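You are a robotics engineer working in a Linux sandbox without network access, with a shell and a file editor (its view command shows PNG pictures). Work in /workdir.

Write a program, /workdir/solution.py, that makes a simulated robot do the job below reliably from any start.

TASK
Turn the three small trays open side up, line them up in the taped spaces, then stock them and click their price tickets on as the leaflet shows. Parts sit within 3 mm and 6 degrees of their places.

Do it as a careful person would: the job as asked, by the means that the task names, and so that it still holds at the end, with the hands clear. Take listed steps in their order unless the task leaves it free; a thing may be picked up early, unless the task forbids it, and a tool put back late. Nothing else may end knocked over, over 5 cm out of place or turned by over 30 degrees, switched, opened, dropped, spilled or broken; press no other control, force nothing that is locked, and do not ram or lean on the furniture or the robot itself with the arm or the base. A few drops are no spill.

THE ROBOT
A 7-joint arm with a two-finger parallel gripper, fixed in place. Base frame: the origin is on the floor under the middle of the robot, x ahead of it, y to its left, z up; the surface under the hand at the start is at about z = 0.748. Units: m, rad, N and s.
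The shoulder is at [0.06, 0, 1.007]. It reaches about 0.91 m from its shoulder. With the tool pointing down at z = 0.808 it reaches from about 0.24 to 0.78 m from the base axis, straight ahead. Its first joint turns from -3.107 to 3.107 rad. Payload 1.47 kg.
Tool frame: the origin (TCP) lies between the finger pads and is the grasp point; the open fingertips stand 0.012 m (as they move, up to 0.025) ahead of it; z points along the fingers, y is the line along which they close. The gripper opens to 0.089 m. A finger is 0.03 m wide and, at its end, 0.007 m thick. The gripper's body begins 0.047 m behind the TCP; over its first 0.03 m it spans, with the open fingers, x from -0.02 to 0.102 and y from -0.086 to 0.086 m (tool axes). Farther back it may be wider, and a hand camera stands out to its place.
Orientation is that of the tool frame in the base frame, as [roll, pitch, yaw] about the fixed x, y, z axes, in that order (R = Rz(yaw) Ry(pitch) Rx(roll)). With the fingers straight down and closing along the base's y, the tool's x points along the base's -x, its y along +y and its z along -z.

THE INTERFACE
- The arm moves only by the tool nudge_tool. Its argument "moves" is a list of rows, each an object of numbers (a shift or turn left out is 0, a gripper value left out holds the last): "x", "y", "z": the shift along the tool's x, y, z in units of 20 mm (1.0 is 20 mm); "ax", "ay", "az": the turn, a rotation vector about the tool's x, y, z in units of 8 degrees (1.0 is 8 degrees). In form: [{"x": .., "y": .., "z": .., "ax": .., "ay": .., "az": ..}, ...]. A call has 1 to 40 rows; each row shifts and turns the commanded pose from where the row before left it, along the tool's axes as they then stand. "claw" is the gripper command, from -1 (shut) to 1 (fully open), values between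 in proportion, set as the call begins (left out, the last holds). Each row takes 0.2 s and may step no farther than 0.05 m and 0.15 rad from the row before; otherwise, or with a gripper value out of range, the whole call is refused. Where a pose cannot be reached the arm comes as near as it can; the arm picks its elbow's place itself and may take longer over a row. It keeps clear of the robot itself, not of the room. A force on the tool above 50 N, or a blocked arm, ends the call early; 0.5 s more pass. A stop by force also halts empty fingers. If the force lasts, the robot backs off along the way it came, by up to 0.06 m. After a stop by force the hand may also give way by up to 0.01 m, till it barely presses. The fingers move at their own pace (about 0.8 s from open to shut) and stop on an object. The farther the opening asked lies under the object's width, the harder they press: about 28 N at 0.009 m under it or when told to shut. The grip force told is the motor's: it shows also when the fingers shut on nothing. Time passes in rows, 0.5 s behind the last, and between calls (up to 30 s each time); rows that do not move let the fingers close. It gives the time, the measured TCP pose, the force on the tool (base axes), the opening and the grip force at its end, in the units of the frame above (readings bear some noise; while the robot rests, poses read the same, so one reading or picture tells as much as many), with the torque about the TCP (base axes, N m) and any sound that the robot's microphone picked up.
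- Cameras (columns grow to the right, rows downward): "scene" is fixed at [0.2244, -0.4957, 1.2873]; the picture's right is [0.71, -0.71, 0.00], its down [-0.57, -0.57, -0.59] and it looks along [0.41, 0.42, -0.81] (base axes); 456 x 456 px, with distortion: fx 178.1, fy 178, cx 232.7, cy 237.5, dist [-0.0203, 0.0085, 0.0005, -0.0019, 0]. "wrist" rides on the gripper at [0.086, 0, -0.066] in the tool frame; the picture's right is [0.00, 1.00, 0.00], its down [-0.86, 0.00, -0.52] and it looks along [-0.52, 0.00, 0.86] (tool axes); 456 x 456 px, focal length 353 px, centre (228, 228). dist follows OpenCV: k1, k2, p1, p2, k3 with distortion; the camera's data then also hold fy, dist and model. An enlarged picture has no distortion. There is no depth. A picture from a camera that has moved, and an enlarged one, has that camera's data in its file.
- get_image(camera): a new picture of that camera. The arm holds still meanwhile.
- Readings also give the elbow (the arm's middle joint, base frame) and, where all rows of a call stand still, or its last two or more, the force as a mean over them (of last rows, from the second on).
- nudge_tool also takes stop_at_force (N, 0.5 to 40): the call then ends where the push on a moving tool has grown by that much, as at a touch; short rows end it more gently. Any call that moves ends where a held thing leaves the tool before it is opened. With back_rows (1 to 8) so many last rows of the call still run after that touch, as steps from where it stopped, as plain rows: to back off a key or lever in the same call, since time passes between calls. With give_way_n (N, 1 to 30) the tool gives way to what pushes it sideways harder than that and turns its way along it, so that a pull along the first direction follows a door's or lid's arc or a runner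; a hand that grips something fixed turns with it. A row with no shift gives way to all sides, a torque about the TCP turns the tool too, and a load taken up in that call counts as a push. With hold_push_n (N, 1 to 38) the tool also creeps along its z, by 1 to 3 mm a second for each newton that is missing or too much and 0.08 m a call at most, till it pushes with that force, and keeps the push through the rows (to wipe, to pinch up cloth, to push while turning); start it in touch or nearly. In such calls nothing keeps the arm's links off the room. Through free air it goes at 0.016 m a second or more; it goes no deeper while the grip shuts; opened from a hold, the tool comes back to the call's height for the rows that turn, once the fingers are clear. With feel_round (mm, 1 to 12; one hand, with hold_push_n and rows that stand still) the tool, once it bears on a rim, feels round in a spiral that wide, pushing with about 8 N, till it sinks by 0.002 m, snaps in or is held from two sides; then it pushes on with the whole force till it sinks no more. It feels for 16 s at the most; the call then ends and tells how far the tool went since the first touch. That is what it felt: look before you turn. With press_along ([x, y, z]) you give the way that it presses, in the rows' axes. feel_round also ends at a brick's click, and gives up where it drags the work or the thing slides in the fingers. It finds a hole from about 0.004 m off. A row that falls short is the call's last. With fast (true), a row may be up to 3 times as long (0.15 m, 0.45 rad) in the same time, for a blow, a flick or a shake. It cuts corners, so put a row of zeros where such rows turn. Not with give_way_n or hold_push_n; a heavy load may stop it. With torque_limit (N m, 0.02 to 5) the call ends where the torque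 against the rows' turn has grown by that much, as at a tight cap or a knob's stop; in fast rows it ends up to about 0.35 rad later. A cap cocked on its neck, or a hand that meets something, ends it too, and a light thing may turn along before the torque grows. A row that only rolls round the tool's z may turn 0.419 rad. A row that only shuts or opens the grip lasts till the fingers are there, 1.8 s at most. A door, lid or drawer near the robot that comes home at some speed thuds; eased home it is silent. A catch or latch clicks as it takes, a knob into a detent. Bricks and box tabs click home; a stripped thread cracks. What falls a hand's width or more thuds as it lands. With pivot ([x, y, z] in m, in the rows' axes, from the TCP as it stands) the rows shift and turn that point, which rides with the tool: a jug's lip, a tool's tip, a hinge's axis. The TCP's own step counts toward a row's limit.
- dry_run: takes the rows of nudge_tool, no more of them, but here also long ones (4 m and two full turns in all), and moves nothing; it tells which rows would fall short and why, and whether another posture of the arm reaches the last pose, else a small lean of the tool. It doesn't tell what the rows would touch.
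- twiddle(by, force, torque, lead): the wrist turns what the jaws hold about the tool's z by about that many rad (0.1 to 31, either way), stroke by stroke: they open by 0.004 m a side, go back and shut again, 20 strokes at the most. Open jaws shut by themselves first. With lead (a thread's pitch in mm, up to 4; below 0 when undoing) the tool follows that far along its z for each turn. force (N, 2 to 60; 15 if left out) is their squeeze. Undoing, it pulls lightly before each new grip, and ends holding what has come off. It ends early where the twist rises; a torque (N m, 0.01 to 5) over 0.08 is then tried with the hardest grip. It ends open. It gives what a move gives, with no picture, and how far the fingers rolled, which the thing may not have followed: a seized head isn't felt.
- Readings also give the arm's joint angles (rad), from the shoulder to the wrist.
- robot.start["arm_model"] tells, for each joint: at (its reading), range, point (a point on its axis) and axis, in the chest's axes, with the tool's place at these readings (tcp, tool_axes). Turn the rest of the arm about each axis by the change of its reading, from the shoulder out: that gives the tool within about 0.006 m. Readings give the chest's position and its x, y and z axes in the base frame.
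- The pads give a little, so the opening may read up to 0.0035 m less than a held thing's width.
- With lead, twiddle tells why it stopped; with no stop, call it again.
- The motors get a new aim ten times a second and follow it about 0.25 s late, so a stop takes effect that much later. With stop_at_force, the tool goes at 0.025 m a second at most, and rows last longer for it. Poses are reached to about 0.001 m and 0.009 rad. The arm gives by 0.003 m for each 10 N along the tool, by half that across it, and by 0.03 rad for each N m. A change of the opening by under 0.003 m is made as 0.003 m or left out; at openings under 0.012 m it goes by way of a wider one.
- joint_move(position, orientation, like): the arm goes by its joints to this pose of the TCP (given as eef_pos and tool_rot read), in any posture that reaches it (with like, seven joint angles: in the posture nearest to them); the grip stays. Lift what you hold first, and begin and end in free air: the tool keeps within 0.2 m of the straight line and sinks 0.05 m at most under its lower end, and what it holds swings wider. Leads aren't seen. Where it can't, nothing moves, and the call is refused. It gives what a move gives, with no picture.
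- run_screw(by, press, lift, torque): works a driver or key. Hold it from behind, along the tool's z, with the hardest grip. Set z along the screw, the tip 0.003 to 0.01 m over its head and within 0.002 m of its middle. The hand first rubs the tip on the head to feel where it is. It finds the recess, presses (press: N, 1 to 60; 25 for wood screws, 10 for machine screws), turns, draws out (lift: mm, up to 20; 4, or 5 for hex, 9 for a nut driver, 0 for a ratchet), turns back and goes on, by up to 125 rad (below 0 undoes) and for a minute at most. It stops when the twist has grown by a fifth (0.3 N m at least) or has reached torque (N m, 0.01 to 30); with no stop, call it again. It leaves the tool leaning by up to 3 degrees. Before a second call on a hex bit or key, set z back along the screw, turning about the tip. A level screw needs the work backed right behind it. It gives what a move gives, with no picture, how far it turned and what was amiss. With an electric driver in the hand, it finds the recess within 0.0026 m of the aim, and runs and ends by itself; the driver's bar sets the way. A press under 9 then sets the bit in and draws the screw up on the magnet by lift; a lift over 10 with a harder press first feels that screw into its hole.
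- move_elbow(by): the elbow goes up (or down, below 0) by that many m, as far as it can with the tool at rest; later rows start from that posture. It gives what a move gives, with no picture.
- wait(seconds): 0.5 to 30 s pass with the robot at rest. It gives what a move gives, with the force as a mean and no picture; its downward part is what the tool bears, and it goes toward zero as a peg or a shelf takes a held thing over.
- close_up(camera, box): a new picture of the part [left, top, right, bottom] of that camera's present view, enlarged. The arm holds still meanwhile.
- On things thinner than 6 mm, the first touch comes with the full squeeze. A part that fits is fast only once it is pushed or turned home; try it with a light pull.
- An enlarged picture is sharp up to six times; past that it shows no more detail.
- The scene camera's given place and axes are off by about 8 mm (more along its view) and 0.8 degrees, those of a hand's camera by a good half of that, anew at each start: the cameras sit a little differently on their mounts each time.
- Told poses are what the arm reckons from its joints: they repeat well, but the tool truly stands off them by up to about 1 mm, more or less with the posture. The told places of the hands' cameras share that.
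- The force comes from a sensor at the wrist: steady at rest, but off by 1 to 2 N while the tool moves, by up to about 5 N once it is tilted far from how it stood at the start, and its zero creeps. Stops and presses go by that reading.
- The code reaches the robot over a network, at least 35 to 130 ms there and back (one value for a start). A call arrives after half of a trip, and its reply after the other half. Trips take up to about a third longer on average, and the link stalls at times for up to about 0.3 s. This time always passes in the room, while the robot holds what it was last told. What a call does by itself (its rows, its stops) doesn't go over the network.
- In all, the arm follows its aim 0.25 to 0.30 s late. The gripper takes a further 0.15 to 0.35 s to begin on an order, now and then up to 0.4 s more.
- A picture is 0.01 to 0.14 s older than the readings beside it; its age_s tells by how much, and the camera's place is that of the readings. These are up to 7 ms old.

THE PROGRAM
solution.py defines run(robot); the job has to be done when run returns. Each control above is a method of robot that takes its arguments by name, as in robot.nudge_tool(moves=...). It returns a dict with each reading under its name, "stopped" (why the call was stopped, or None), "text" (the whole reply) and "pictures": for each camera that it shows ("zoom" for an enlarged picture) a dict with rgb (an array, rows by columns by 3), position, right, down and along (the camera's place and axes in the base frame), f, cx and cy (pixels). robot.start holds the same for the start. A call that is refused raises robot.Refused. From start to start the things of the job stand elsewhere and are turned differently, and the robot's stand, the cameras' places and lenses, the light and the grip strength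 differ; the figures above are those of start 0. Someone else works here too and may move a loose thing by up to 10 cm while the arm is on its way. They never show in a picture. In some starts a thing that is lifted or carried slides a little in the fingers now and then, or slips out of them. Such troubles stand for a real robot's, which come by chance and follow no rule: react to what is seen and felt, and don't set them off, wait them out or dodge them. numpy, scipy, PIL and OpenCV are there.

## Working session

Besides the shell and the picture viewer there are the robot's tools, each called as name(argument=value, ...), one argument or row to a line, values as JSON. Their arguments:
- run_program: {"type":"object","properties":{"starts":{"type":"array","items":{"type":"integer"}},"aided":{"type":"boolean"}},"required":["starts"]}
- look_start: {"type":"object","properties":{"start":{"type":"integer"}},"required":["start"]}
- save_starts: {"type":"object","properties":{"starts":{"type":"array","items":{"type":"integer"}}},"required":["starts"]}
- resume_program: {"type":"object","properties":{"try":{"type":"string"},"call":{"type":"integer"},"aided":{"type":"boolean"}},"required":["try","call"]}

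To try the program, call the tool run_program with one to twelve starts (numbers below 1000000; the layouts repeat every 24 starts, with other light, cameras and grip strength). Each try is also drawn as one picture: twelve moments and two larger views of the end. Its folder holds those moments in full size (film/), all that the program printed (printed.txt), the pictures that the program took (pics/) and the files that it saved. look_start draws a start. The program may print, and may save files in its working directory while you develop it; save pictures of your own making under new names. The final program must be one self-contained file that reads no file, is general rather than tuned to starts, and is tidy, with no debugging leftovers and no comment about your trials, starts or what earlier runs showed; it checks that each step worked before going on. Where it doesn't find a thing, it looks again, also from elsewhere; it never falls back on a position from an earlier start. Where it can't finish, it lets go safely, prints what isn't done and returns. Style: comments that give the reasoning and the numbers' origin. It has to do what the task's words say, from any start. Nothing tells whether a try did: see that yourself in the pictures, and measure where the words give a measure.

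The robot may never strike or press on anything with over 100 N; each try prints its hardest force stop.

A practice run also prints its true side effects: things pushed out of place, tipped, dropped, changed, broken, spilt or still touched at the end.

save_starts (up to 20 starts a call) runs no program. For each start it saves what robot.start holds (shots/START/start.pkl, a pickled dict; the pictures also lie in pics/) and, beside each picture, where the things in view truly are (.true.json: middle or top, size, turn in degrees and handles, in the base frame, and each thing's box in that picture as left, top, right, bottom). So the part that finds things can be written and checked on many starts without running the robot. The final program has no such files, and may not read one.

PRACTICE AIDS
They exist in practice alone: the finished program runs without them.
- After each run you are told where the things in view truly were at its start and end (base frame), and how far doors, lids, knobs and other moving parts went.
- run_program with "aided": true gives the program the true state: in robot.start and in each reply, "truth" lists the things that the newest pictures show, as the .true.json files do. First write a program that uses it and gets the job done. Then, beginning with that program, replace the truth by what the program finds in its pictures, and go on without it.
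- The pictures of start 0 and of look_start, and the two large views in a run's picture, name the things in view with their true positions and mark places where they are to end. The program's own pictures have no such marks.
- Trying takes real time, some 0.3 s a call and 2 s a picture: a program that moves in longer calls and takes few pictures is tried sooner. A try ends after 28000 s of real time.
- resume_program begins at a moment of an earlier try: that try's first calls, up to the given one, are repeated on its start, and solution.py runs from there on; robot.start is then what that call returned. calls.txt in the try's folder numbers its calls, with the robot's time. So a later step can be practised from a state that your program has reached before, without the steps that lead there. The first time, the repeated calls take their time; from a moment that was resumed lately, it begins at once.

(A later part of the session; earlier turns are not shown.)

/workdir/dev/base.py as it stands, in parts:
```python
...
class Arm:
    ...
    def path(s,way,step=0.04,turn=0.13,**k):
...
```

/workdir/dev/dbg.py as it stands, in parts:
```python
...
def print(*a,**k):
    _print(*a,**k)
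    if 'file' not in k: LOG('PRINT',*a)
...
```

View /workdir/tmp/a.png

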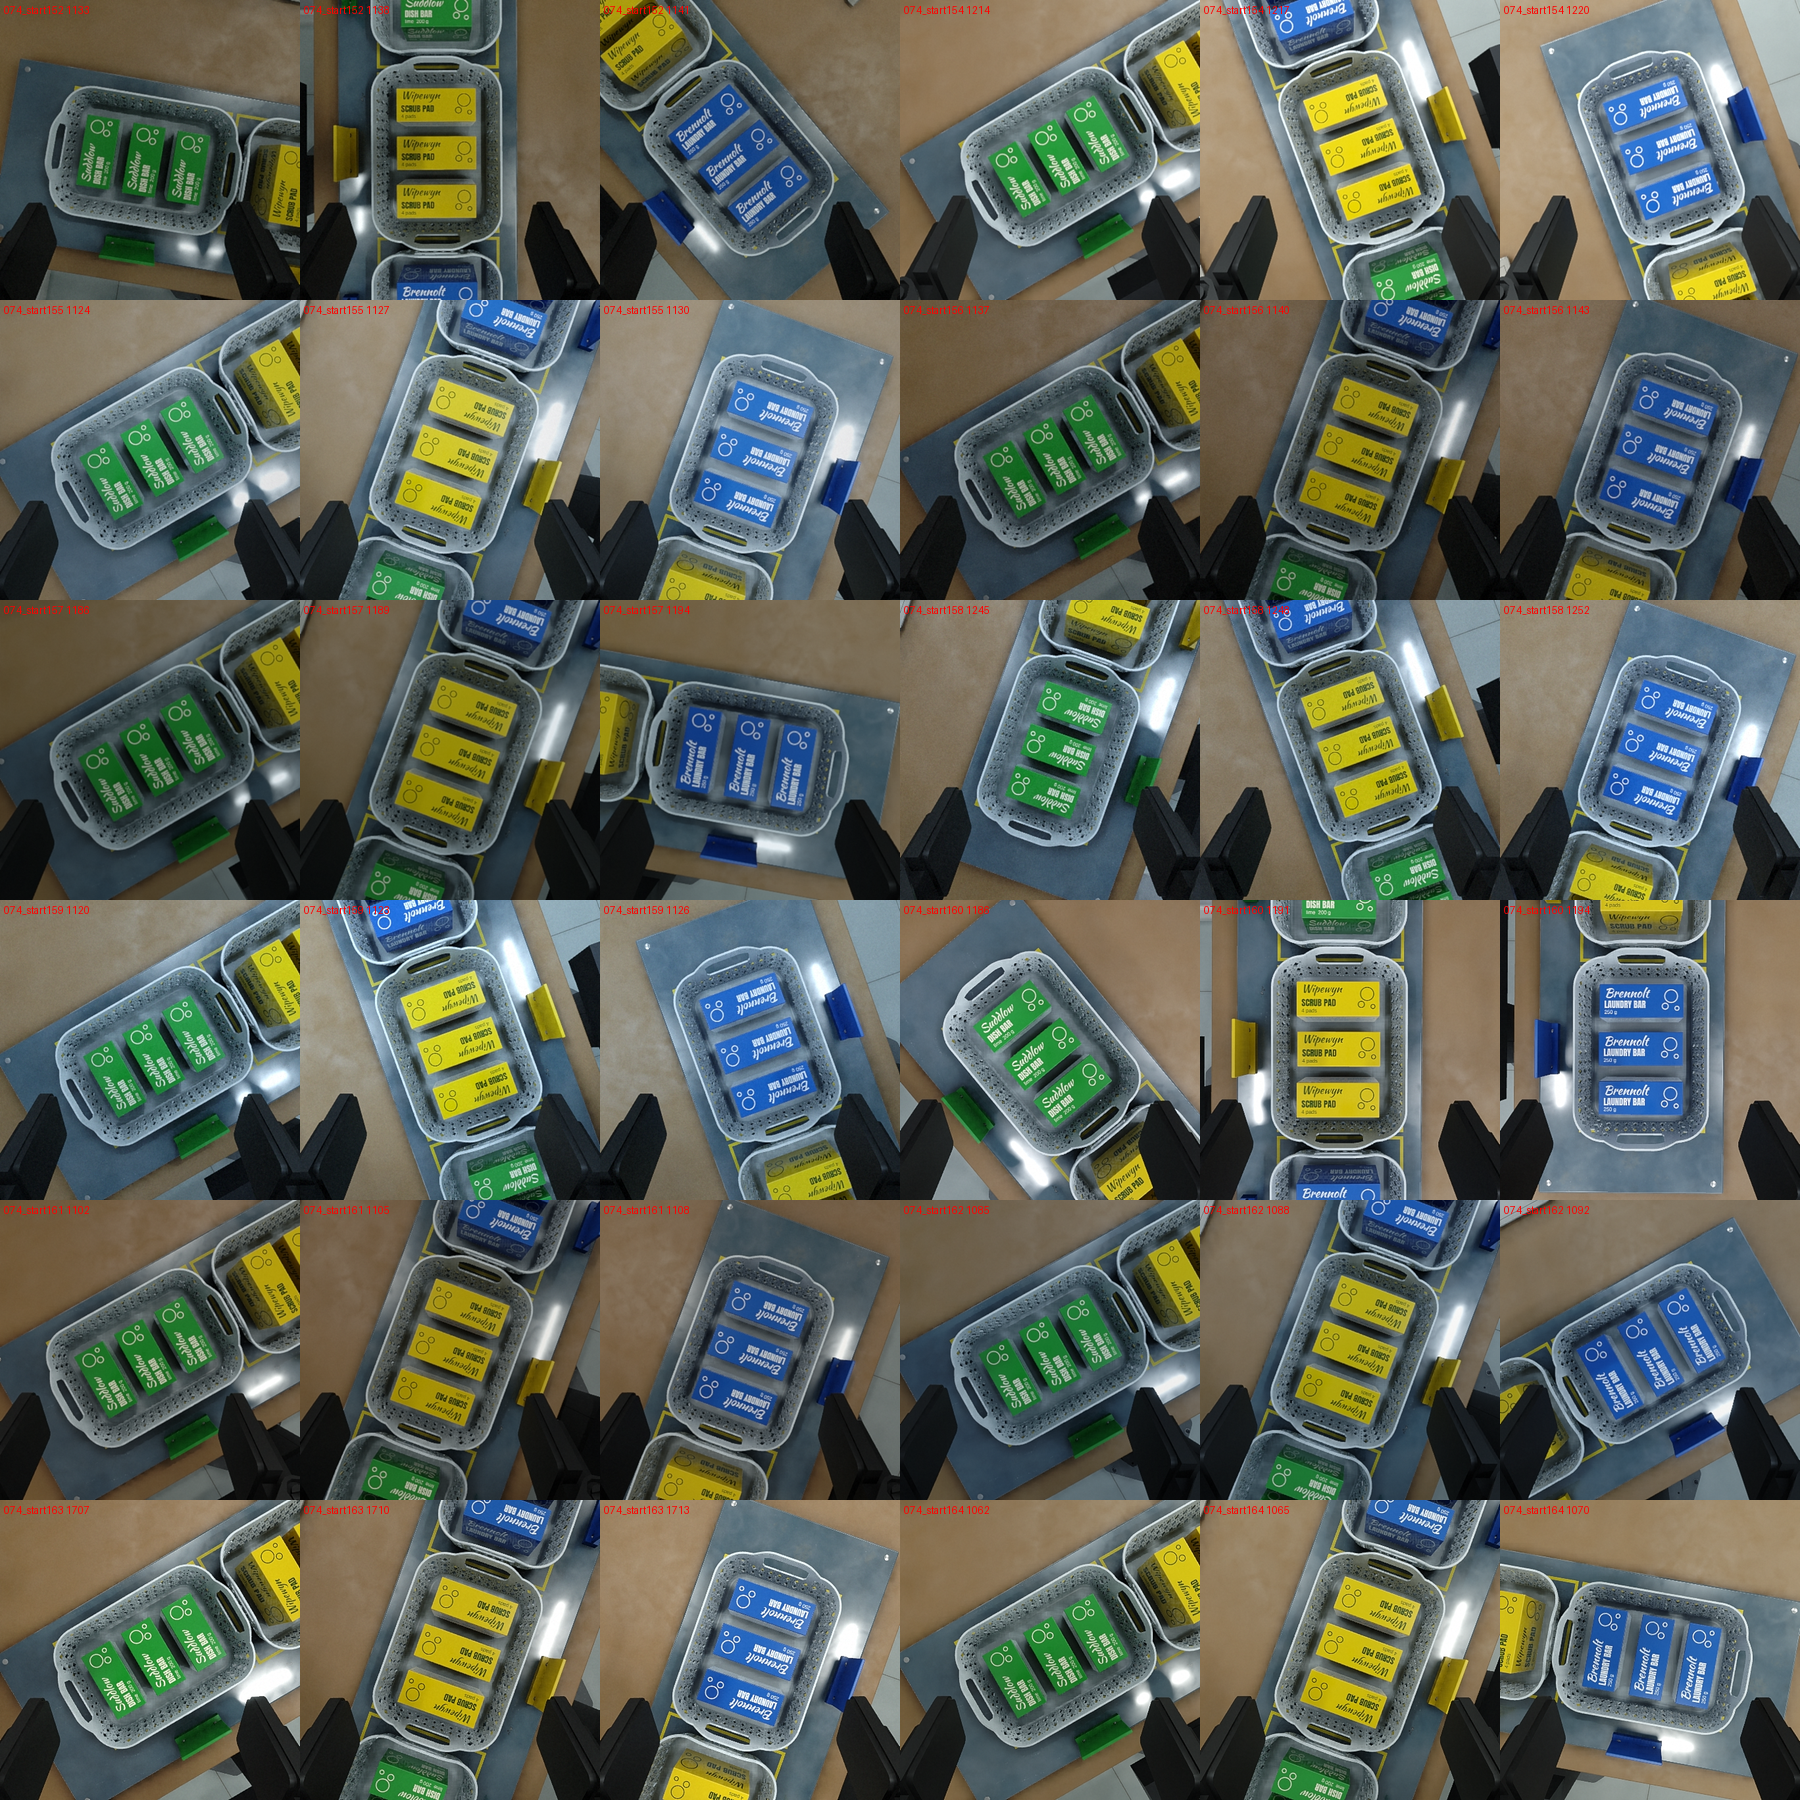

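```bash
cd /workdir && cat src/h_tickets.py && head -5 runs/074_start152/calls.txt && grep -n -i "stop" runs/074_start152/calls.txt | wc -l
```

```text
# --------------------------------------------------------------------------------- the tickets

# A lying ticket is taken by its ends and stood up on the bench, then taken by the faces of its
# card and pressed on the studs. Its label is on the +x side of its body.
SKIM = 0.0015       # how near a fingertip's corner comes to the bench
FINGER_HALF = 0.015


def pressing_grips():
    """By the card's faces, with the fingertips on the foot: they can't slip under the push."""
    return pinch(0, CARD, Z * (FOOT_HEIGHT + 0.0008), X, -Z)


def raising_grips():
    """By the ends, from a slant, so that the hand leans the other way once the ticket stands. One
    corner of the fingertips skims the bench before, the other one after."""
    grips = []
    for tilt in (60, 52, 44, 36, 28):
        turned = turn(-Y * (np.pi / 2 + LYING - tilt * DEG))
        z, edge = turned @ -Z, turned @ X * FINGER_HALF
        height = SKIM + edge[2]
        lying_up = LAID[2, :3]
        x = (SKIM - LAID[2, 3] - lying_up @ (edge + height * Z)) / lying_up[0]
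        grips += pinch(abs(tilt - 50) / 16, TICKET_LENGTH, np.array([x, 0, height]), Y, z)
    return grips


def standing_grips():
    """By the ends or across the card, low down; the higher ones are for tight places."""
    grips = []
    for tilt, higher in product(np.arange(-60, 61, 15) * DEG, (0, 0.028)):
        cost, low = abs(tilt) * 2 + 100 * higher, SKIM + FINGER_HALF * abs(np.sin(tilt))
        grips += pinch(cost + 1, TICKET_LENGTH, Z * (low + higher), Y, turn(Y * tilt) @ -Z)
        for y in (0, 0.02, -0.02):
            tip = np.array([0, y, max(FOOT_HEIGHT + low, higher + 0.010)])
            grips += pinch(cost + 50 * abs(y), CARD, tip, X, turn(X * tilt) @ -Z)
    return grips


def lying_grips():
    """By the ends, or else across the foot."""
    grips = []
    for tilt in np.arange(-60, 61, 15) * DEG:
        cost, corner = abs(tilt) * 2, FINGER_HALF * abs(np.sin(tilt))
        z = turn(Y * tilt) @ -Z @ LAID[:3, :3]
        for shift in (0, 0.008, 0.016, 0.024):
            # Unshifted, the fingertips' lower corner goes under the foot.
            tip = (shift - 0.017 - 0.012 * np.sign(tilt) * np.cos(tilt), 0, SKIM + corner)
            grips += pinch(cost + 100 * shift, TICKET_LENGTH, apply(inverse(LAID), tip), Y, z)
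        for y, clear in product((0, 0.02, -0.02), (SKIM, 2 * SKIM)):
            tip = np.array([-CARD / 2 - clear - corner, y, FOOT_HEIGHT / 2])
            grips += pinch(cost + 1000 * clear + 50 * abs(y), FOOT_HEIGHT, tip, Z,
                           turn(Z * tilt) @ X)
    return grips


def standing_goals(scene, ticket):
    """On a free spot. It may be let go leaning: it falls back on its foot from up to 30 degrees."""
    edge = X * FOOT_WIDTH / 2
    return [Goal(goal.cost + lean / 10, goal.thing, goal.body @ about(edge, Y * lean * DEG))
            for goal in free_goals(scene, ticket, "up") for lean in (0, 7, 14)]


def studs(scene, colour):
    """The frame of a ticket that is clicked on, with its label to the shopper."""
    return scene.space(colour) @ flat(STUD_X, 0, 0, np.pi)


def see_ticket(scene, colour):
    """Finds a ticket and examines it, which tells how it lies or which way it faces."""
    def known():
        return max(scene.all("ticket", colour), key=lambda ticket: ticket.quality, default=None)

    if not scene.search(colour, known):
        raise Trouble(f"the {colour} ticket isn't to be found")
    place = known().place
    scene.look(place, 0.28)
    ticket = known() and scene.examine(colour, known().place, known())
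    if not ticket or ticket.kind != "ticket":
        scene.look(place, 0.45)
        raise Trouble(f"the {colour} ticket isn't where it was")
    for double in set(scene.all("ticket", colour)) - {ticket}:      # there is only one
        scene.renew(double, None)
    return ticket


def stand_ticket(scene, ticket):
    """Stands a ticket where it can be taken by its faces. If one move can't do that, it is first
    laid where and how the hand can stand it up."""
    can_press = can_take(scene, pressing_grips(), ticket)
    can_raise = can_take(scene, raising_grips(), ticket)
    plan = partial(plan_move, scene, ticket)
    if ticket.state == "up":
        move = plan(standing_grips(), free_goals(scene, ticket, "up"), can_press)
    else:
        move = (plan(raising_grips(), standing_goals(scene, ticket), can_press)
                or plan(lying_grips(), free_goals(scene, ticket, "lying"), can_raise))
    advance(scene, ticket, move)


def push_on(arm, seat, free):
    """Pushes the held ticket down, 4 N harder with each step, until it snaps (at about 22 N). The
    aim yields to side forces, so the studs' chamfers lead it. Gives whether it is on the studs:
    there it sinks to 1.2 mm over its seat, while on top of them it stays at 7 mm."""
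    for _ in range(20):
        push, entered = arm.force - free, (arm.tool - seat)[2, 3] < 0.0035
        LOG('press', (arm.tool - seat)[:3, 3] * 1e3, arm.force, arm.heard)
        if push[2] > (33 if entered else 10):
            break
        last = arm.heard == "snap"
        arm.slide(shifted(arm.aim, push * (1.2e-4, 1.2e-4, 0) - 0.0015 * Z), pressing=True)
        if last:
            break
    return entered


def feel_seat(arm, seat):
    """The tool's pose with the held ticket on its studs, allowing for how far that has slid down
    in the fingers. Set down 8 mm aside, the ticket touches the studs' tops 7 mm over its seat."""
    aside = seat @ pose(0.008 * X)
    arm.slide(shifted(aside, (SAG["ticket"] + 0.010) * Z))
    if not arm.slide(shifted(aside, 0.002 * Z), step=0.002, stop_at_force=3) or not arm.holding:
        raise Trouble("the ticket hasn't touched its studs")
    LOG('feel', (arm.tool - seat)[:3, 3] * 1e3, arm.force)
    aside, seat = shifted(np.array([aside, seat]), Z * ((arm.tool - seat)[2, 3] - 0.007))
    arm.slide(shifted(aside, 0.025 * Z), shifted(seat, 0.045 * Z))
    return seat


def click(scene, move):
    """Presses the held ticket on its studs, and tries it with a pull of 4 to 8 N (it comes off at
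    17 N). Its place in the hand is less sure along the card than across."""
    arm = scene.arm
    seat = feel_seat(arm, move.put.path[-1])
    for along, across in ((0, 0), (2, 0), (-2, 0), (0, 2), (0, -2), (4, 0), (-4, 0)):
        above = shifted(seat @ pose((along / 1000, across / 1000, 0)), (STUD_HEIGHT + 0.003) * Z)
        if arm.slide(above, step=0.005, stop_at_force=6):
            raise Trouble(f"the {move.thing} has slid in the fingers")
        free = arm.force
        arm.slide(shifted(above, -0.005 * Z), step=0.002, stop_at_force=8)
        if push_on(arm, seat, free):
            break
        arm.slide(shifted(arm.tool, 0.004 * Z), pressing=True)
    else:
        raise Trouble(f"the {move.thing} doesn't find its studs")
    seated = arm.tool
    arm.slide(seated, shifted(seated, 0.003 * Z), step=0.005, pressing=True)
    LOG('pull', (seated - seat)[:3, 3] * 1e3, (arm.tool - seated)[:3, 3] * 1e3, arm.force, arm.heard)
    if (arm.tool - seated)[2, 3] > 0.001:
        raise Trouble(f"the {move.thing} hasn't clicked on")
    arm.slide(seated)
    let_go(scene, move)
    scene.clicked.add(move.thing.colour)


def fit_ticket(scene, colour):
    seat = studs(scene, colour)
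    for _ in range(10):
        clear_up(scene)
        ticket = see_ticket(scene, colour)
        if ticket.state == "askew":
            continue
        if (colour in scene.clicked and ticket.state == "up" and near(ticket.frame, seat, 0.003, 3)
                and same_way(ticket.frame, seat)):
            return
        scene.clicked.discard(colour)
        seated = replace(ticket, state="up", frame=seat)
        if any(thing.solid.spacing(seated.solid) < 0.02 for thing in scene.loose(ticket)):
            make_room(scene, seated.solid, 0.02, ticket)
            continue
        goal = Goal(0, seated, seat)
        move = ticket.state == "up" and plan_move(scene, ticket, pressing_grips(), [goal])
        if move:
            carry(scene, move, click)
        else:
            stand_ticket(scene, ticket)
    raise Trouble(f"the {colour} ticket doesn't come on its studs")


1 1.9 s joint_move
2 3.8 s joint_move
3 5.7 s joint_move
4 6.8 s wait
5 6.8 s get_image
0
```

```bash
cd /workdir && cat src/g_cartons.py && sed -n 130,259p src/e_plan.py
```

```text
# --------------------------------------------------------------------------------- the cartons

SLOTS = (0, 1, -1)


def carton_grips(carton, tilts=range(-60, 61, 12), alongs=(0, 0.02, -0.02), quarters=0):
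    """Across the carton from above (once it is rolled by so many quarter turns), 20 mm deep, or
    6.5 mm deep, with the thin fingertips alone, where it is tight. The hand may tilt along it."""
    _, width, height = np.array(CARTON[carton.colour])[[0, 2, 1] if quarters % 2 else [0, 1, 2]]
    rolled, grips = turn(X * quarters * np.pi / 2), []
    for tilt, along, deep in product(tilts, alongs, (True, False)):
        z = turn(Y * tilt * DEG) @ -Z
        # A finger's rib begins 8 mm behind its tip and is 14 mm wide; it has to stay over the top.
        depth = 0.020 if deep else 0.008 * -z[2] - 0.007 * abs(z[0]) - 0.0015
        tip = np.array([along, 0, (height - depth) / 2]) + z * depth / 2 / max(-z[2], 0.5)
        if depth > 0:
            grips += pinch(abs(tilt) / 24 + 100 * abs(along) + 4 * (not deep), width,
                           carton.middle + rolled @ tip, rolled @ Y, rolled @ z)
    return grips


def slot(scene, colour, number):
    """A carton's place in its tray: halfway between where the tray is and where it should be."""
    tray, space = scene.all("tray", colour)[0], scene.space(colour)
    halfway = between(facing(tray.frame, space), space, 3)[1]
    return halfway @ pose((0, number * CARTON_PITCH, TRAY_FLOOR))


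def move_toward(scene, carton, place, asides=(0,)):
    """A move that takes a carton to its place, or else to a free spot, from where it can be taken
    from straight above and turned any way. Set down a little aside, it needs a second move."""
    grips, frames = carton_grips(carton), [place @ pose(aside * Y) for aside in asides]
    goals = [Goal(2.5 * bool(aside), replace(carton, frame=frame), frame)
             for aside, frame in zip(asides, frames)]
    return (plan_move(scene, carton, grips, goals)
            or plan_move(scene, carton, grips, free_goals(scene, carton, "up")))


def carton_at(scene, colour, frame):
    """The carton of that colour that is nearer to this place than to the next, or None."""
    return next((carton for carton in scene.all("carton", colour)
                 if near(carton.frame, frame, CARTON_PITCH / 2 - 0.002, 45)), None)


def fetch_carton(scene, colour, frame):
    """Brings the loose carton that is easiest to take, or gets it nearer to that."""
    def loose():
        placed = [carton_at(scene, colour, slot(scene, colour, number)) for number in SLOTS]
        return [carton for carton in scene.all("carton", colour) if carton not in placed]

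    def move_of(carton):
        return move_toward(scene, carton, frame, (0, 0.004, -0.004))

    def effort(carton):
        move = move_of(carton)
        if not move:
            return 100 + scene.whim()
        return move.cost + 10 * (scene.tray_at(move.goal.thing.place) is None)

    if not scene.search(colour, loose):
        raise Trouble(f"a {colour} carton isn't to be found")
    place = min(loose(), key=effort).place
    scene.look(place, 0.30)
    # The fingers also come near its neighbours.
    scene.make_sure([thing for thing in scene.loose() if apart(thing.frame, pose(place)) < 0.1])
    carton = min(loose(), key=lambda carton: apart(carton.frame, pose(place)), default=None)
    if not carton or apart(carton.frame, pose(place)) > 0.04:
        scene.look(place, 0.45)
    elif carton.state == "up":
        advance(scene, carton, move_of(carton))


def stock_tray(scene, colour, allowed=0.0015):
    """Fills the middle place first, and puts a carton right before the next one stands beside it.
    A carton has to be within 3 mm and 6 degrees. The aim is half of that, with all print reading
    the same way; the leaflet doesn't ask for that, so it is given up if it takes too long."""
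    for fussy in [True] * 12 + [False] * 8:
        clear_up(scene)
        line_up_tray(scene, colour, allowed)
        scene.make_sure(scene.inside(scene.all("tray", colour)[0]))
        if any(thing.state == "askew" for thing in scene.loose()):
            continue
        frames = [slot(scene, colour, number) for number in SLOTS]
        places = [(frame, carton_at(scene, colour, frame)) for frame in frames]
        LOG('stock', colour, [((inverse(frame) @ carton.frame)[:2, 3] * 1e3, round(float(wrap(yaw_of(carton.frame) - yaw_of(frame)) / DEG), 1), round(carton.quality, 2)) for frame, carton in places if carton])
        wrong = [(frame, carton) for frame, carton in places
                 if not carton or not near(carton.frame, frame, allowed if fussy else 0.0022, 3)
                 or fussy and not same_way(carton.frame, frame)]
        if not wrong:
            return
        frame, carton = min(wrong, key=lambda place: place[1] is None)
        filled = Thing("carton", colour, "up", frame).solid
        if any(thing.solid.spacing(filled) < 0.002 for thing in scene.loose(carton)):
            make_room(scene, filled, 0.002, carton)
        elif carton:
            place = frame if fussy else facing(frame, carton.frame)
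            advance(scene, carton, move_toward(scene, carton, place))
        else:
            fetch_carton(scene, colour, frame)
    raise Trouble(f"the {colour} cartons don't come to their places")
        for goal in goals if take else []:
            cost = grip.cost + take.cost + goal.cost
            if best and cost >= best.cost:
                break
            put = reach_for(scene, thing, goal.body, goal.body @ grip.tool, grip.width)
            if not put or best and cost + put.cost >= best.cost or not allowed(goal):
                continue
            put = with_postures(scene, put, take.postures[0])
            if not put or best and cost + put.cost >= best.cost:
                continue
            body = hand(grip.width) + load_of(thing, grip)
            if any(scene.routes(take.postures[0], put.postures[0], body, thing, straight=True)):
                best = Move(cost + put.cost, thing, grip, goal, take, put)
    return best


def free_goals(scene, thing, state, lie=np.eye(4)):
    """Goals on the bench behind the plate and beside its ends; `lie` is the frame of a thing that
    is to be askew, on such a spot. The cheapest have much room round them, and are near the
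    thing, far from the bench's edges, and 0.55 m from the shoulder, where the hand can lean any
    way."""
    spots = [(x, y) for x in (0.17, 0.205) for y in np.arange(-0.52, 0.53, 0.04)]
    spots += [(x, y) for x in np.arange(-0.11, 0.14, 0.04) for y in (-0.51, 0.51)]
    patch = Solid.of(((-0.04, -0.04, 0), (0.04, 0.04, 0.05)))
    others, goals = scene.walls + scene.solids(thing), []
    for x, y in spots:
        spot = scene.plate @ pose((x, y, -PLATE_THICK))
        room, place = patch.moved(spot).spacing(others, 0.04), spot[:3, 3]
        if room > 0.015:
            radius = np.linalg.norm((place - scene.arm.model.shoulder)[:2])
            cost = (30 * (0.04 - room) + 3 * apart(spot, thing.frame) + 8 * abs(radius - 0.55)
                    + 15 * max(0, 0.15 - x + BENCH_X[0]) + 15 * max(0, 0.15 + abs(y) - BENCH_Y))
            for degrees in range(0, 360, 30):
                resting = replace(thing, state=state, frame=spot @ spun(Z * degrees * DEG) @ lie,
                                  new="askew" in (state, thing.state))
                goals.append(Goal(cost, resting, resting.body))
    return goals


def holds(arm, width):
    """Whether the fingers are shut on something that wide. The pads give by up to 3.5 mm."""
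    return arm.holding and width - 0.0045 < arm.gap < width + 0.003


def take(scene, move):
    """Shuts the fingers on the thing. A last picture on the way shows whether it is still there;
    being at a slant, that picture is true to 3 mm only."""
    arm, thing, path = scene.arm, move.thing, move.take.path
    scene.botched.append(path[-1])      # struck off again unless the hand is at fault
    scene.travel(path[0], move.take.postures[0])
    arm.grip(move.take.opening)
    thing.new = True
    view, others = scene.snap(), scene.obstacles(thing)
    fit = refine(thing, [view], others, reaches=FINE)
    share, coloured = cover(fit, view, others)
    LOG('hover', fit.quality, share, coloured, (inverse(thing.frame) @ fit.frame)[:2, 3] * 1e3, wrap(yaw_of(fit.frame) - yaw_of(thing.frame)) / DEG); SHOW(scene, view, [fit], 'hover')
    there = fit.quality >= 0.45 and coloured >= 0.25 and near(fit.frame, thing.frame, 0.004, 5)
    if share > 0.3 and not there:
        scene.botched.pop()
        scene.notice(view)
        raise Trouble(f"the {thing} isn't where it was")
    arm.slide(path[1])
    if arm.slide(path[-1], step=0.004, stop_at_force=5) and apart(arm.tool, path[-1]) > 0.003:
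        DBG(scene, 'met')
        raise Trouble(f"the fingers met something at the {thing}")
    arm.grip(move.grip.width - SQUEEZE if move.grip.width > 0.02 else 0)
    DBG(scene, 'shut')
    if not holds(arm, move.grip.width):
        raise Trouble(f"the fingers missed the {thing}")
    scene.botched.pop()
    scene.renew(thing, None)
    scene.taken = thing


def bring(scene, move):
    """Lifts the held thing and carries it over its place."""
    arm = scene.arm
    arm.slide(move.take.path[-2], step=0.005)
    arm.slide(move.take.path[0], step=0.015)
    DBG(scene, 'lifted')
    if holds(arm, move.grip.width):
        scene.travel(move.put.path[0], move.put.postures[0], load_of(move.thing, move.grip))
    if not holds(arm, move.grip.width):
        raise Trouble(f"the {move.thing} has slipped")


def let_go(scene, move):
    arm = scene.arm
    DBG(scene, 'put')
    arm.grip(move.put.opening)
    scene.renew(None, move.goal.thing)
    scene.taken = None
    arm.slide(move.put.path[-2], step=0.006)
    arm.slide(move.put.path[0], step=0.02)


def put(scene, move):
    """Sets the held thing down. It is let go 0.5 mm over its place: pressing it on would push it
    aside, as the arm gives askew."""
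    arm, path = scene.arm, shifted(move.put.path, 0.0005 * Z)
    arm.slide(path[1])
    if arm.slide(path[-2], step=0.005, stop_at_force=5) or (
            arm.slide(path[-1], step=0.002, stop_at_force=3) and apart(arm.tool, path[-1]) > 0.012):
        raise Trouble(f"the {move.thing} " + ("met something" if arm.holding else "has slipped"))
    let_go(scene, move)


def carry(scene, move, finish=put):
    """Makes a move. If it fails with the thing still in the hand, that goes back where it was.
    For a small correction the thing is raised by just 2 mm."""
    arm, start, end = scene.arm, move.take.path[-1], move.put.path[-1]
    LOG('MOVE', move.thing.kind, move.thing.colour, move.thing.state, '->', move.goal.thing.state, 'cost', move.cost, 'grip', move.grip.cost, 'tilt', np.arccos(-move.take.path[-1][2, 2]) / DEG, np.arccos(-move.put.path[-1][2, 2]) / DEG, 'open', move.take.opening * 1e3, move.put.opening * 1e3, 'rooms', move.take.cost, move.put.cost, 'from', apply(inverse(scene.plate), move.thing.place) * 1e3, 'to', apply(inverse(scene.plate), move.goal.thing.place) * 1e3)
    take(scene, move)
    if finish is put and apart(start, end) < 0.012 and np.linalg.norm(twist(start, end)) < 15 * DEG:
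        arm.slide(*shifted(np.array([start, end]), 0.002 * Z), shifted(end, 0.0005 * Z), step=0.002)
        return let_go(scene, move)
    try:
        bring(scene, move)
        finish(scene, move)
        scene.failures, scene.botched = 0, []
    except Trouble:
        if holds(arm, move.grip.width):
            scene.botched.append(end)
            rise = max(0.005, (move.put.path[0] - arm.tool)[2, 3])
            arm.slide(shifted(arm.tool, rise * Z), step=0.01)
            scene.travel(move.take.path[0], move.take.postures[0], load_of(move.thing, move.grip))
            put(scene, replace(move, goal=Goal(0, move.thing, move.thing.body), put=move.take))
        raise
```

```bash
cd /workdir && cat dev/pics.py; ls runs/074_start152/pics/*.png | wc -l; python - <<'EOF'
import glob,json,os
fs=sorted(glob.glob('runs/074_start152/pics/*_wrist.png'),key=lambda f:int(os.path.basename(f).split('_')[0]))
print([os.path.basename(f).split('_')[0] for f in fs][-75:])
EOF
sed -n 700,1077p runs/074_start152/calls.txt | awk '{printf "%s:%s:%s ", $1, $2, substr($4,1,1)}' | cut -c1-3500
```

```text
"""usage: pics.py run cols size from to [from to ...] : wrist pictures of these calls"""
import sys,glob,os
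sys.path.insert(0,'/workdir/dev'); from PIL import Image, ImageDraw
run='/workdir/runs/'+sys.argv[1]; cols,size=int(sys.argv[2]),int(sys.argv[3]); R=list(map(int,sys.argv[4:]))
fs=sorted(glob.glob(run+'/pics/*_wrist.png'),key=lambda f:int(os.path.basename(f).split('_')[0]))[1:]
ns=[int(l.split()[0]) for l in open(run+'/calls.txt') if 'get_image' in l][-len(fs):]
sel=[(n,f) for n,f in zip(ns,fs) if any(a<=n<=b for a,b in zip(R[::2],R[1::2]))]
rows=(len(sel)+cols-1)//cols; im=Image.new('RGB',(cols*size,rows*size))
for i,(n,f) in enumerate(sel):
    a=Image.open(f).convert('RGB').resize((size,size),Image.LANCZOS); ImageDraw.Draw(a).text((4,4),f'{n} {os.path.basename(f)}',fill='red'); im.paste(a,((i%cols)*size,(i//cols)*size))
im.save('/workdir/tmp/a.png')
156
['594', '598', '602', '636', '639', '642', '645', '649', '655', '687', '690', '695', '698', '701', '704', '708', '714', '740', '743', '747', '750', '753', '756', '760', '766', '788', '791', '795', '799', '803', '826', '829', '833', '837', '840', '844', '849', '853', '896', '899', '902', '908', '912', '917', '921', '924', '927', '931', '935', '954', '957', '960', '964', '970', '989', '992', '996', '1000', '1005', '1046', '1049', '1052', '1055', '1059', '1063', '1067', '1071', '1075', '1114', '1117', '1125', '1128', '1133', '1138', '1141']
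700:987.3:g 701:989.1:j 702:990.9:j 703:992.0:w 704:992.1:g 705:994.4:j 706:996.5:j 707:998.5:j 708:999.5:j 709:1000.6:w 710:1000.7:g 711:1001.5:n 712:1005.8:n 713:1007.7:n 714:1009.1:n 715:1010.7:n 716:1011.9:j 717:1013.0:j 718:1014.1:j 719:1015.2:j 720:1016.3:j 721:1017.4:j 722:1018.2:n 723:1021.1:n 724:1023.0:n 725:1024.5:n 726:1025.5:n 727:1026.9:n 728:1028.5:j 729:1030.2:j 730:1031.2:w 731:1031.3:g 732:1032.6:j 733:1033.7:w 734:1033.7:g 735:1035.3:j 736:1036.8:j 737:1037.9:w 738:1038.0:g 739:1039.9:j 740:1041.8:j 741:1042.8:w 742:1042.9:g 743:1045.8:j 744:1047.7:j 745:1048.7:w 746:1048.8:g 747:1049.7:n 748:1053.7:n 749:1055.6:n 750:1057.0:n 751:1058.6:n 752:1059.8:j 753:1060.8:j 754:1062.0:j 755:1063.0:j 756:1064.1:j 757:1065.3:j 758:1066.1:n 759:1068.9:n 760:1071.3:n 761:1072.5:n 762:1073.8:n 763:1075.2:n 764:1077.1:j 765:1079.0:j 766:1081.0:j 767:1082.0:w 768:1082.1:g 769:1083.7:j 770:1084.8:w 771:1084.9:g 772:1087.0:j 773:1089.0:j 774:1090.1:w 775:1090.2:g 776:1092.4:j 777:1094.3:j 778:1095.4:w 779:1095.5:g 780:1096.4:j 781:1097.5:w 782:1097.5:g 783:1099.2:j 784:1100.9:j 785:1101.9:w 786:1102.0:g 787:1103.8:j 788:1105.5:j 789:1107.3:j 790:1108.3:w 791:1108.4:g 792:1110.3:j 793:1112.1:n 794:1113.2:w 795:1113.2:g 796:1114.1:n 797:1118.1:n 798:1119.5:n 799:1121.0:n 800:1122.6:n 801:1123.8:j 802:1124.9:j 803:1126.0:j 804:1127.2:j 805:1128.3:j 806:1129.5:j 807:1130.6:j 808:1131.8:j 809:1132.9:j 810:1134.1:j 811:1135.2:j 812:1136.2:n 813:1141.0:n 814:1142.2:n 815:1144.2:n 816:1145.4:n 817:1146.2:n 818:1147.0:n 819:1147.8:n 820:1148.7:n 821:1149.5:n 822:1150.3:n 823:1151.1:n 824:1151.9:n 825:1152.8:n 826:1153.6:n 827:1154.4:n 828:1155.2:n 829:1156.6:n 830:1157.5:n 831:1158.9:n 832:1160.1:n 833:1161.5:n 834:1163.1:n 835:1164.6:j 836:1165.6:w 837:1165.7:g 838:1166.8:j 839:1167.8:w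 840:1167.9:g 841:1169.5:j 842:1170.6:w 843:1170.7:g 844:1172.8:j 845:1174.8:j 846:1176.9:j 847:1178.0:w 848:1178.0:g 849:1180.4:j 850:1182.3:j 851:1183.3:w 852:1183.4:g 853:1185.5:j 854:1187.5:j 855:1189.5:j 856:1190.6:w 857:1190.7:g 858:1197.7:j 859:1200.5:j 860:1201.6:w 861:1201.6:g 862:1203.6:j 863:1204.6:w 864:1204.7:g 865:1206.4:j 866:1207.5:w 867:1207.5:g 868:1209.6:j 869:1211.6:j 870:1212.7:w 871:1212.7:g 872:1215.6:j 873:1217.2:j 874:1218.3:w 875:1218.3:g 876:1219.4:n 877:1223.6:n 878:1225.5:n 879:1227.0:n 880:1228.6:n 881:1229.5:j 882:1230.5:j 883:1231.5:j 884:1232.3:n 885:1235.1:n 886:1237.5:n 887:1238.8:n 888:1240.0:n 889:1241.4:n 890:1243.2:j 891:1245.0:j 892:1246.0:w 893:1246.1:g 894:1247.2:j 895:1248.2:w 896:1248.3:g 897:1250.1:j 898:1251.2:w 899:1251.2:g 900:1253.3:j 901:1255.3:j 902:1256.4:w 903:1256.4:g 904:1259.6:j 905:1261.6:j 906:1263.6:j 907:1264.8:n 908:1265.9:w 909:1265.9:g 910:1266.9:n 911:1270.9:n 912:1272.3:n 913:1273.7:n 914:1275.3:n 915:1277.1:j 916:1278.8:j 917:1279.7:j 918:1280.6:j 919:1281.4:n 920:1284.2:n 921:1286.7:n 922:1288.1:n 923:1289.3:n 924:1290.7:n 925:1292.3:j 926:1293.9:j 927:1295.0:w 928:1295.0:g 929:1296.0:j 930:1297.1:w 931:1297.1:g 932:1298.8:j 933:1300.4:j 934:1301.4:w 935:1301.5:g 936:1303.6:j 937:1305.6:j 938:1306.7:w 939:1306.8:g 940:1308.6:j 941:1310.4:n 942:1311.5:w 943:1311.5:g 944:1312.6:n 945:1316.6:n 946:1318.0:n 947:1319.4:n 948:1321.0:n 949:1322.1:j 950:1323.1:j 951:1324.1:j 952:1325.1:j 953:1326.0:j 954:1327.0:j 955:1328.0:j 956:1328.9:j 957:1329.9:j 958:1330.9:j 959:1331.9:j 960:1333.0:j 961:1334.0:n 962:1338.7:n 963:1339.7:n 964:1341.8:n 965:1343.0:n 966:1343.8:n 967:1344.6:n 968:1345.4:n 969:1346.2:n
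```

```bash
cd /workdir && sed -n 610,700p runs/074_start152/calls.txt | awk '{printf "%s:%s:%s ", $1, $2, substr($4,1,1)}' | cut -c1-3500; python dev/pics.py 074_start152 6 280 600 800
```

```text
610:865.7:j 611:866.7:j 612:867.8:j 613:868.9:j 614:869.9:n 615:871.7:n 616:873.1:n 617:874.3:j 618:875.5:j 619:876.6:j 620:877.6:j 621:878.7:j 622:879.9:j 623:880.7:n 624:883.5:n 625:885.9:n 626:887.3:n 627:888.5:n 628:890.1:n 629:891.2:w 630:894.0:n 631:896.1:j 632:897.2:w 633:897.3:g 634:899.1:j 635:900.1:w 636:900.2:g 637:902.3:j 638:904.2:j 639:905.2:w 640:905.3:g 641:907.6:j 642:908.7:w 643:908.8:g 644:909.9:j 645:911.0:w 646:911.0:g 647:912.7:j 648:913.7:w 649:913.8:g 650:915.6:j 651:917.4:j 652:918.5:w 653:918.5:g 654:920.9:j 655:923.1:j 656:925.2:j 657:927.0:j 658:928.0:w 659:928.1:g 660:929.1:n 661:933.2:n 662:935.9:n 663:937.3:n 664:939.0:n 665:940.5:j 666:942.0:j 667:943.5:j 668:944.4:n 669:946.2:n 670:947.8:n 671:949.3:j 672:950.8:j 673:952.4:j 674:953.3:n 675:956.1:n 676:958.5:n 677:960.2:n 678:961.4:n 679:962.8:n 680:963.9:w 681:966.7:n 682:968.8:j 683:969.9:w 684:969.9:g 685:971.7:j 686:972.8:w 687:972.9:g 688:974.8:j 689:976.7:j 690:977.8:w 691:977.8:g 692:980.1:j 693:981.2:w 694:981.3:g 695:983.3:j 696:984.4:w 697:984.4:g 698:986.2:j 699:987.3:w 700:987.3:g 
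```

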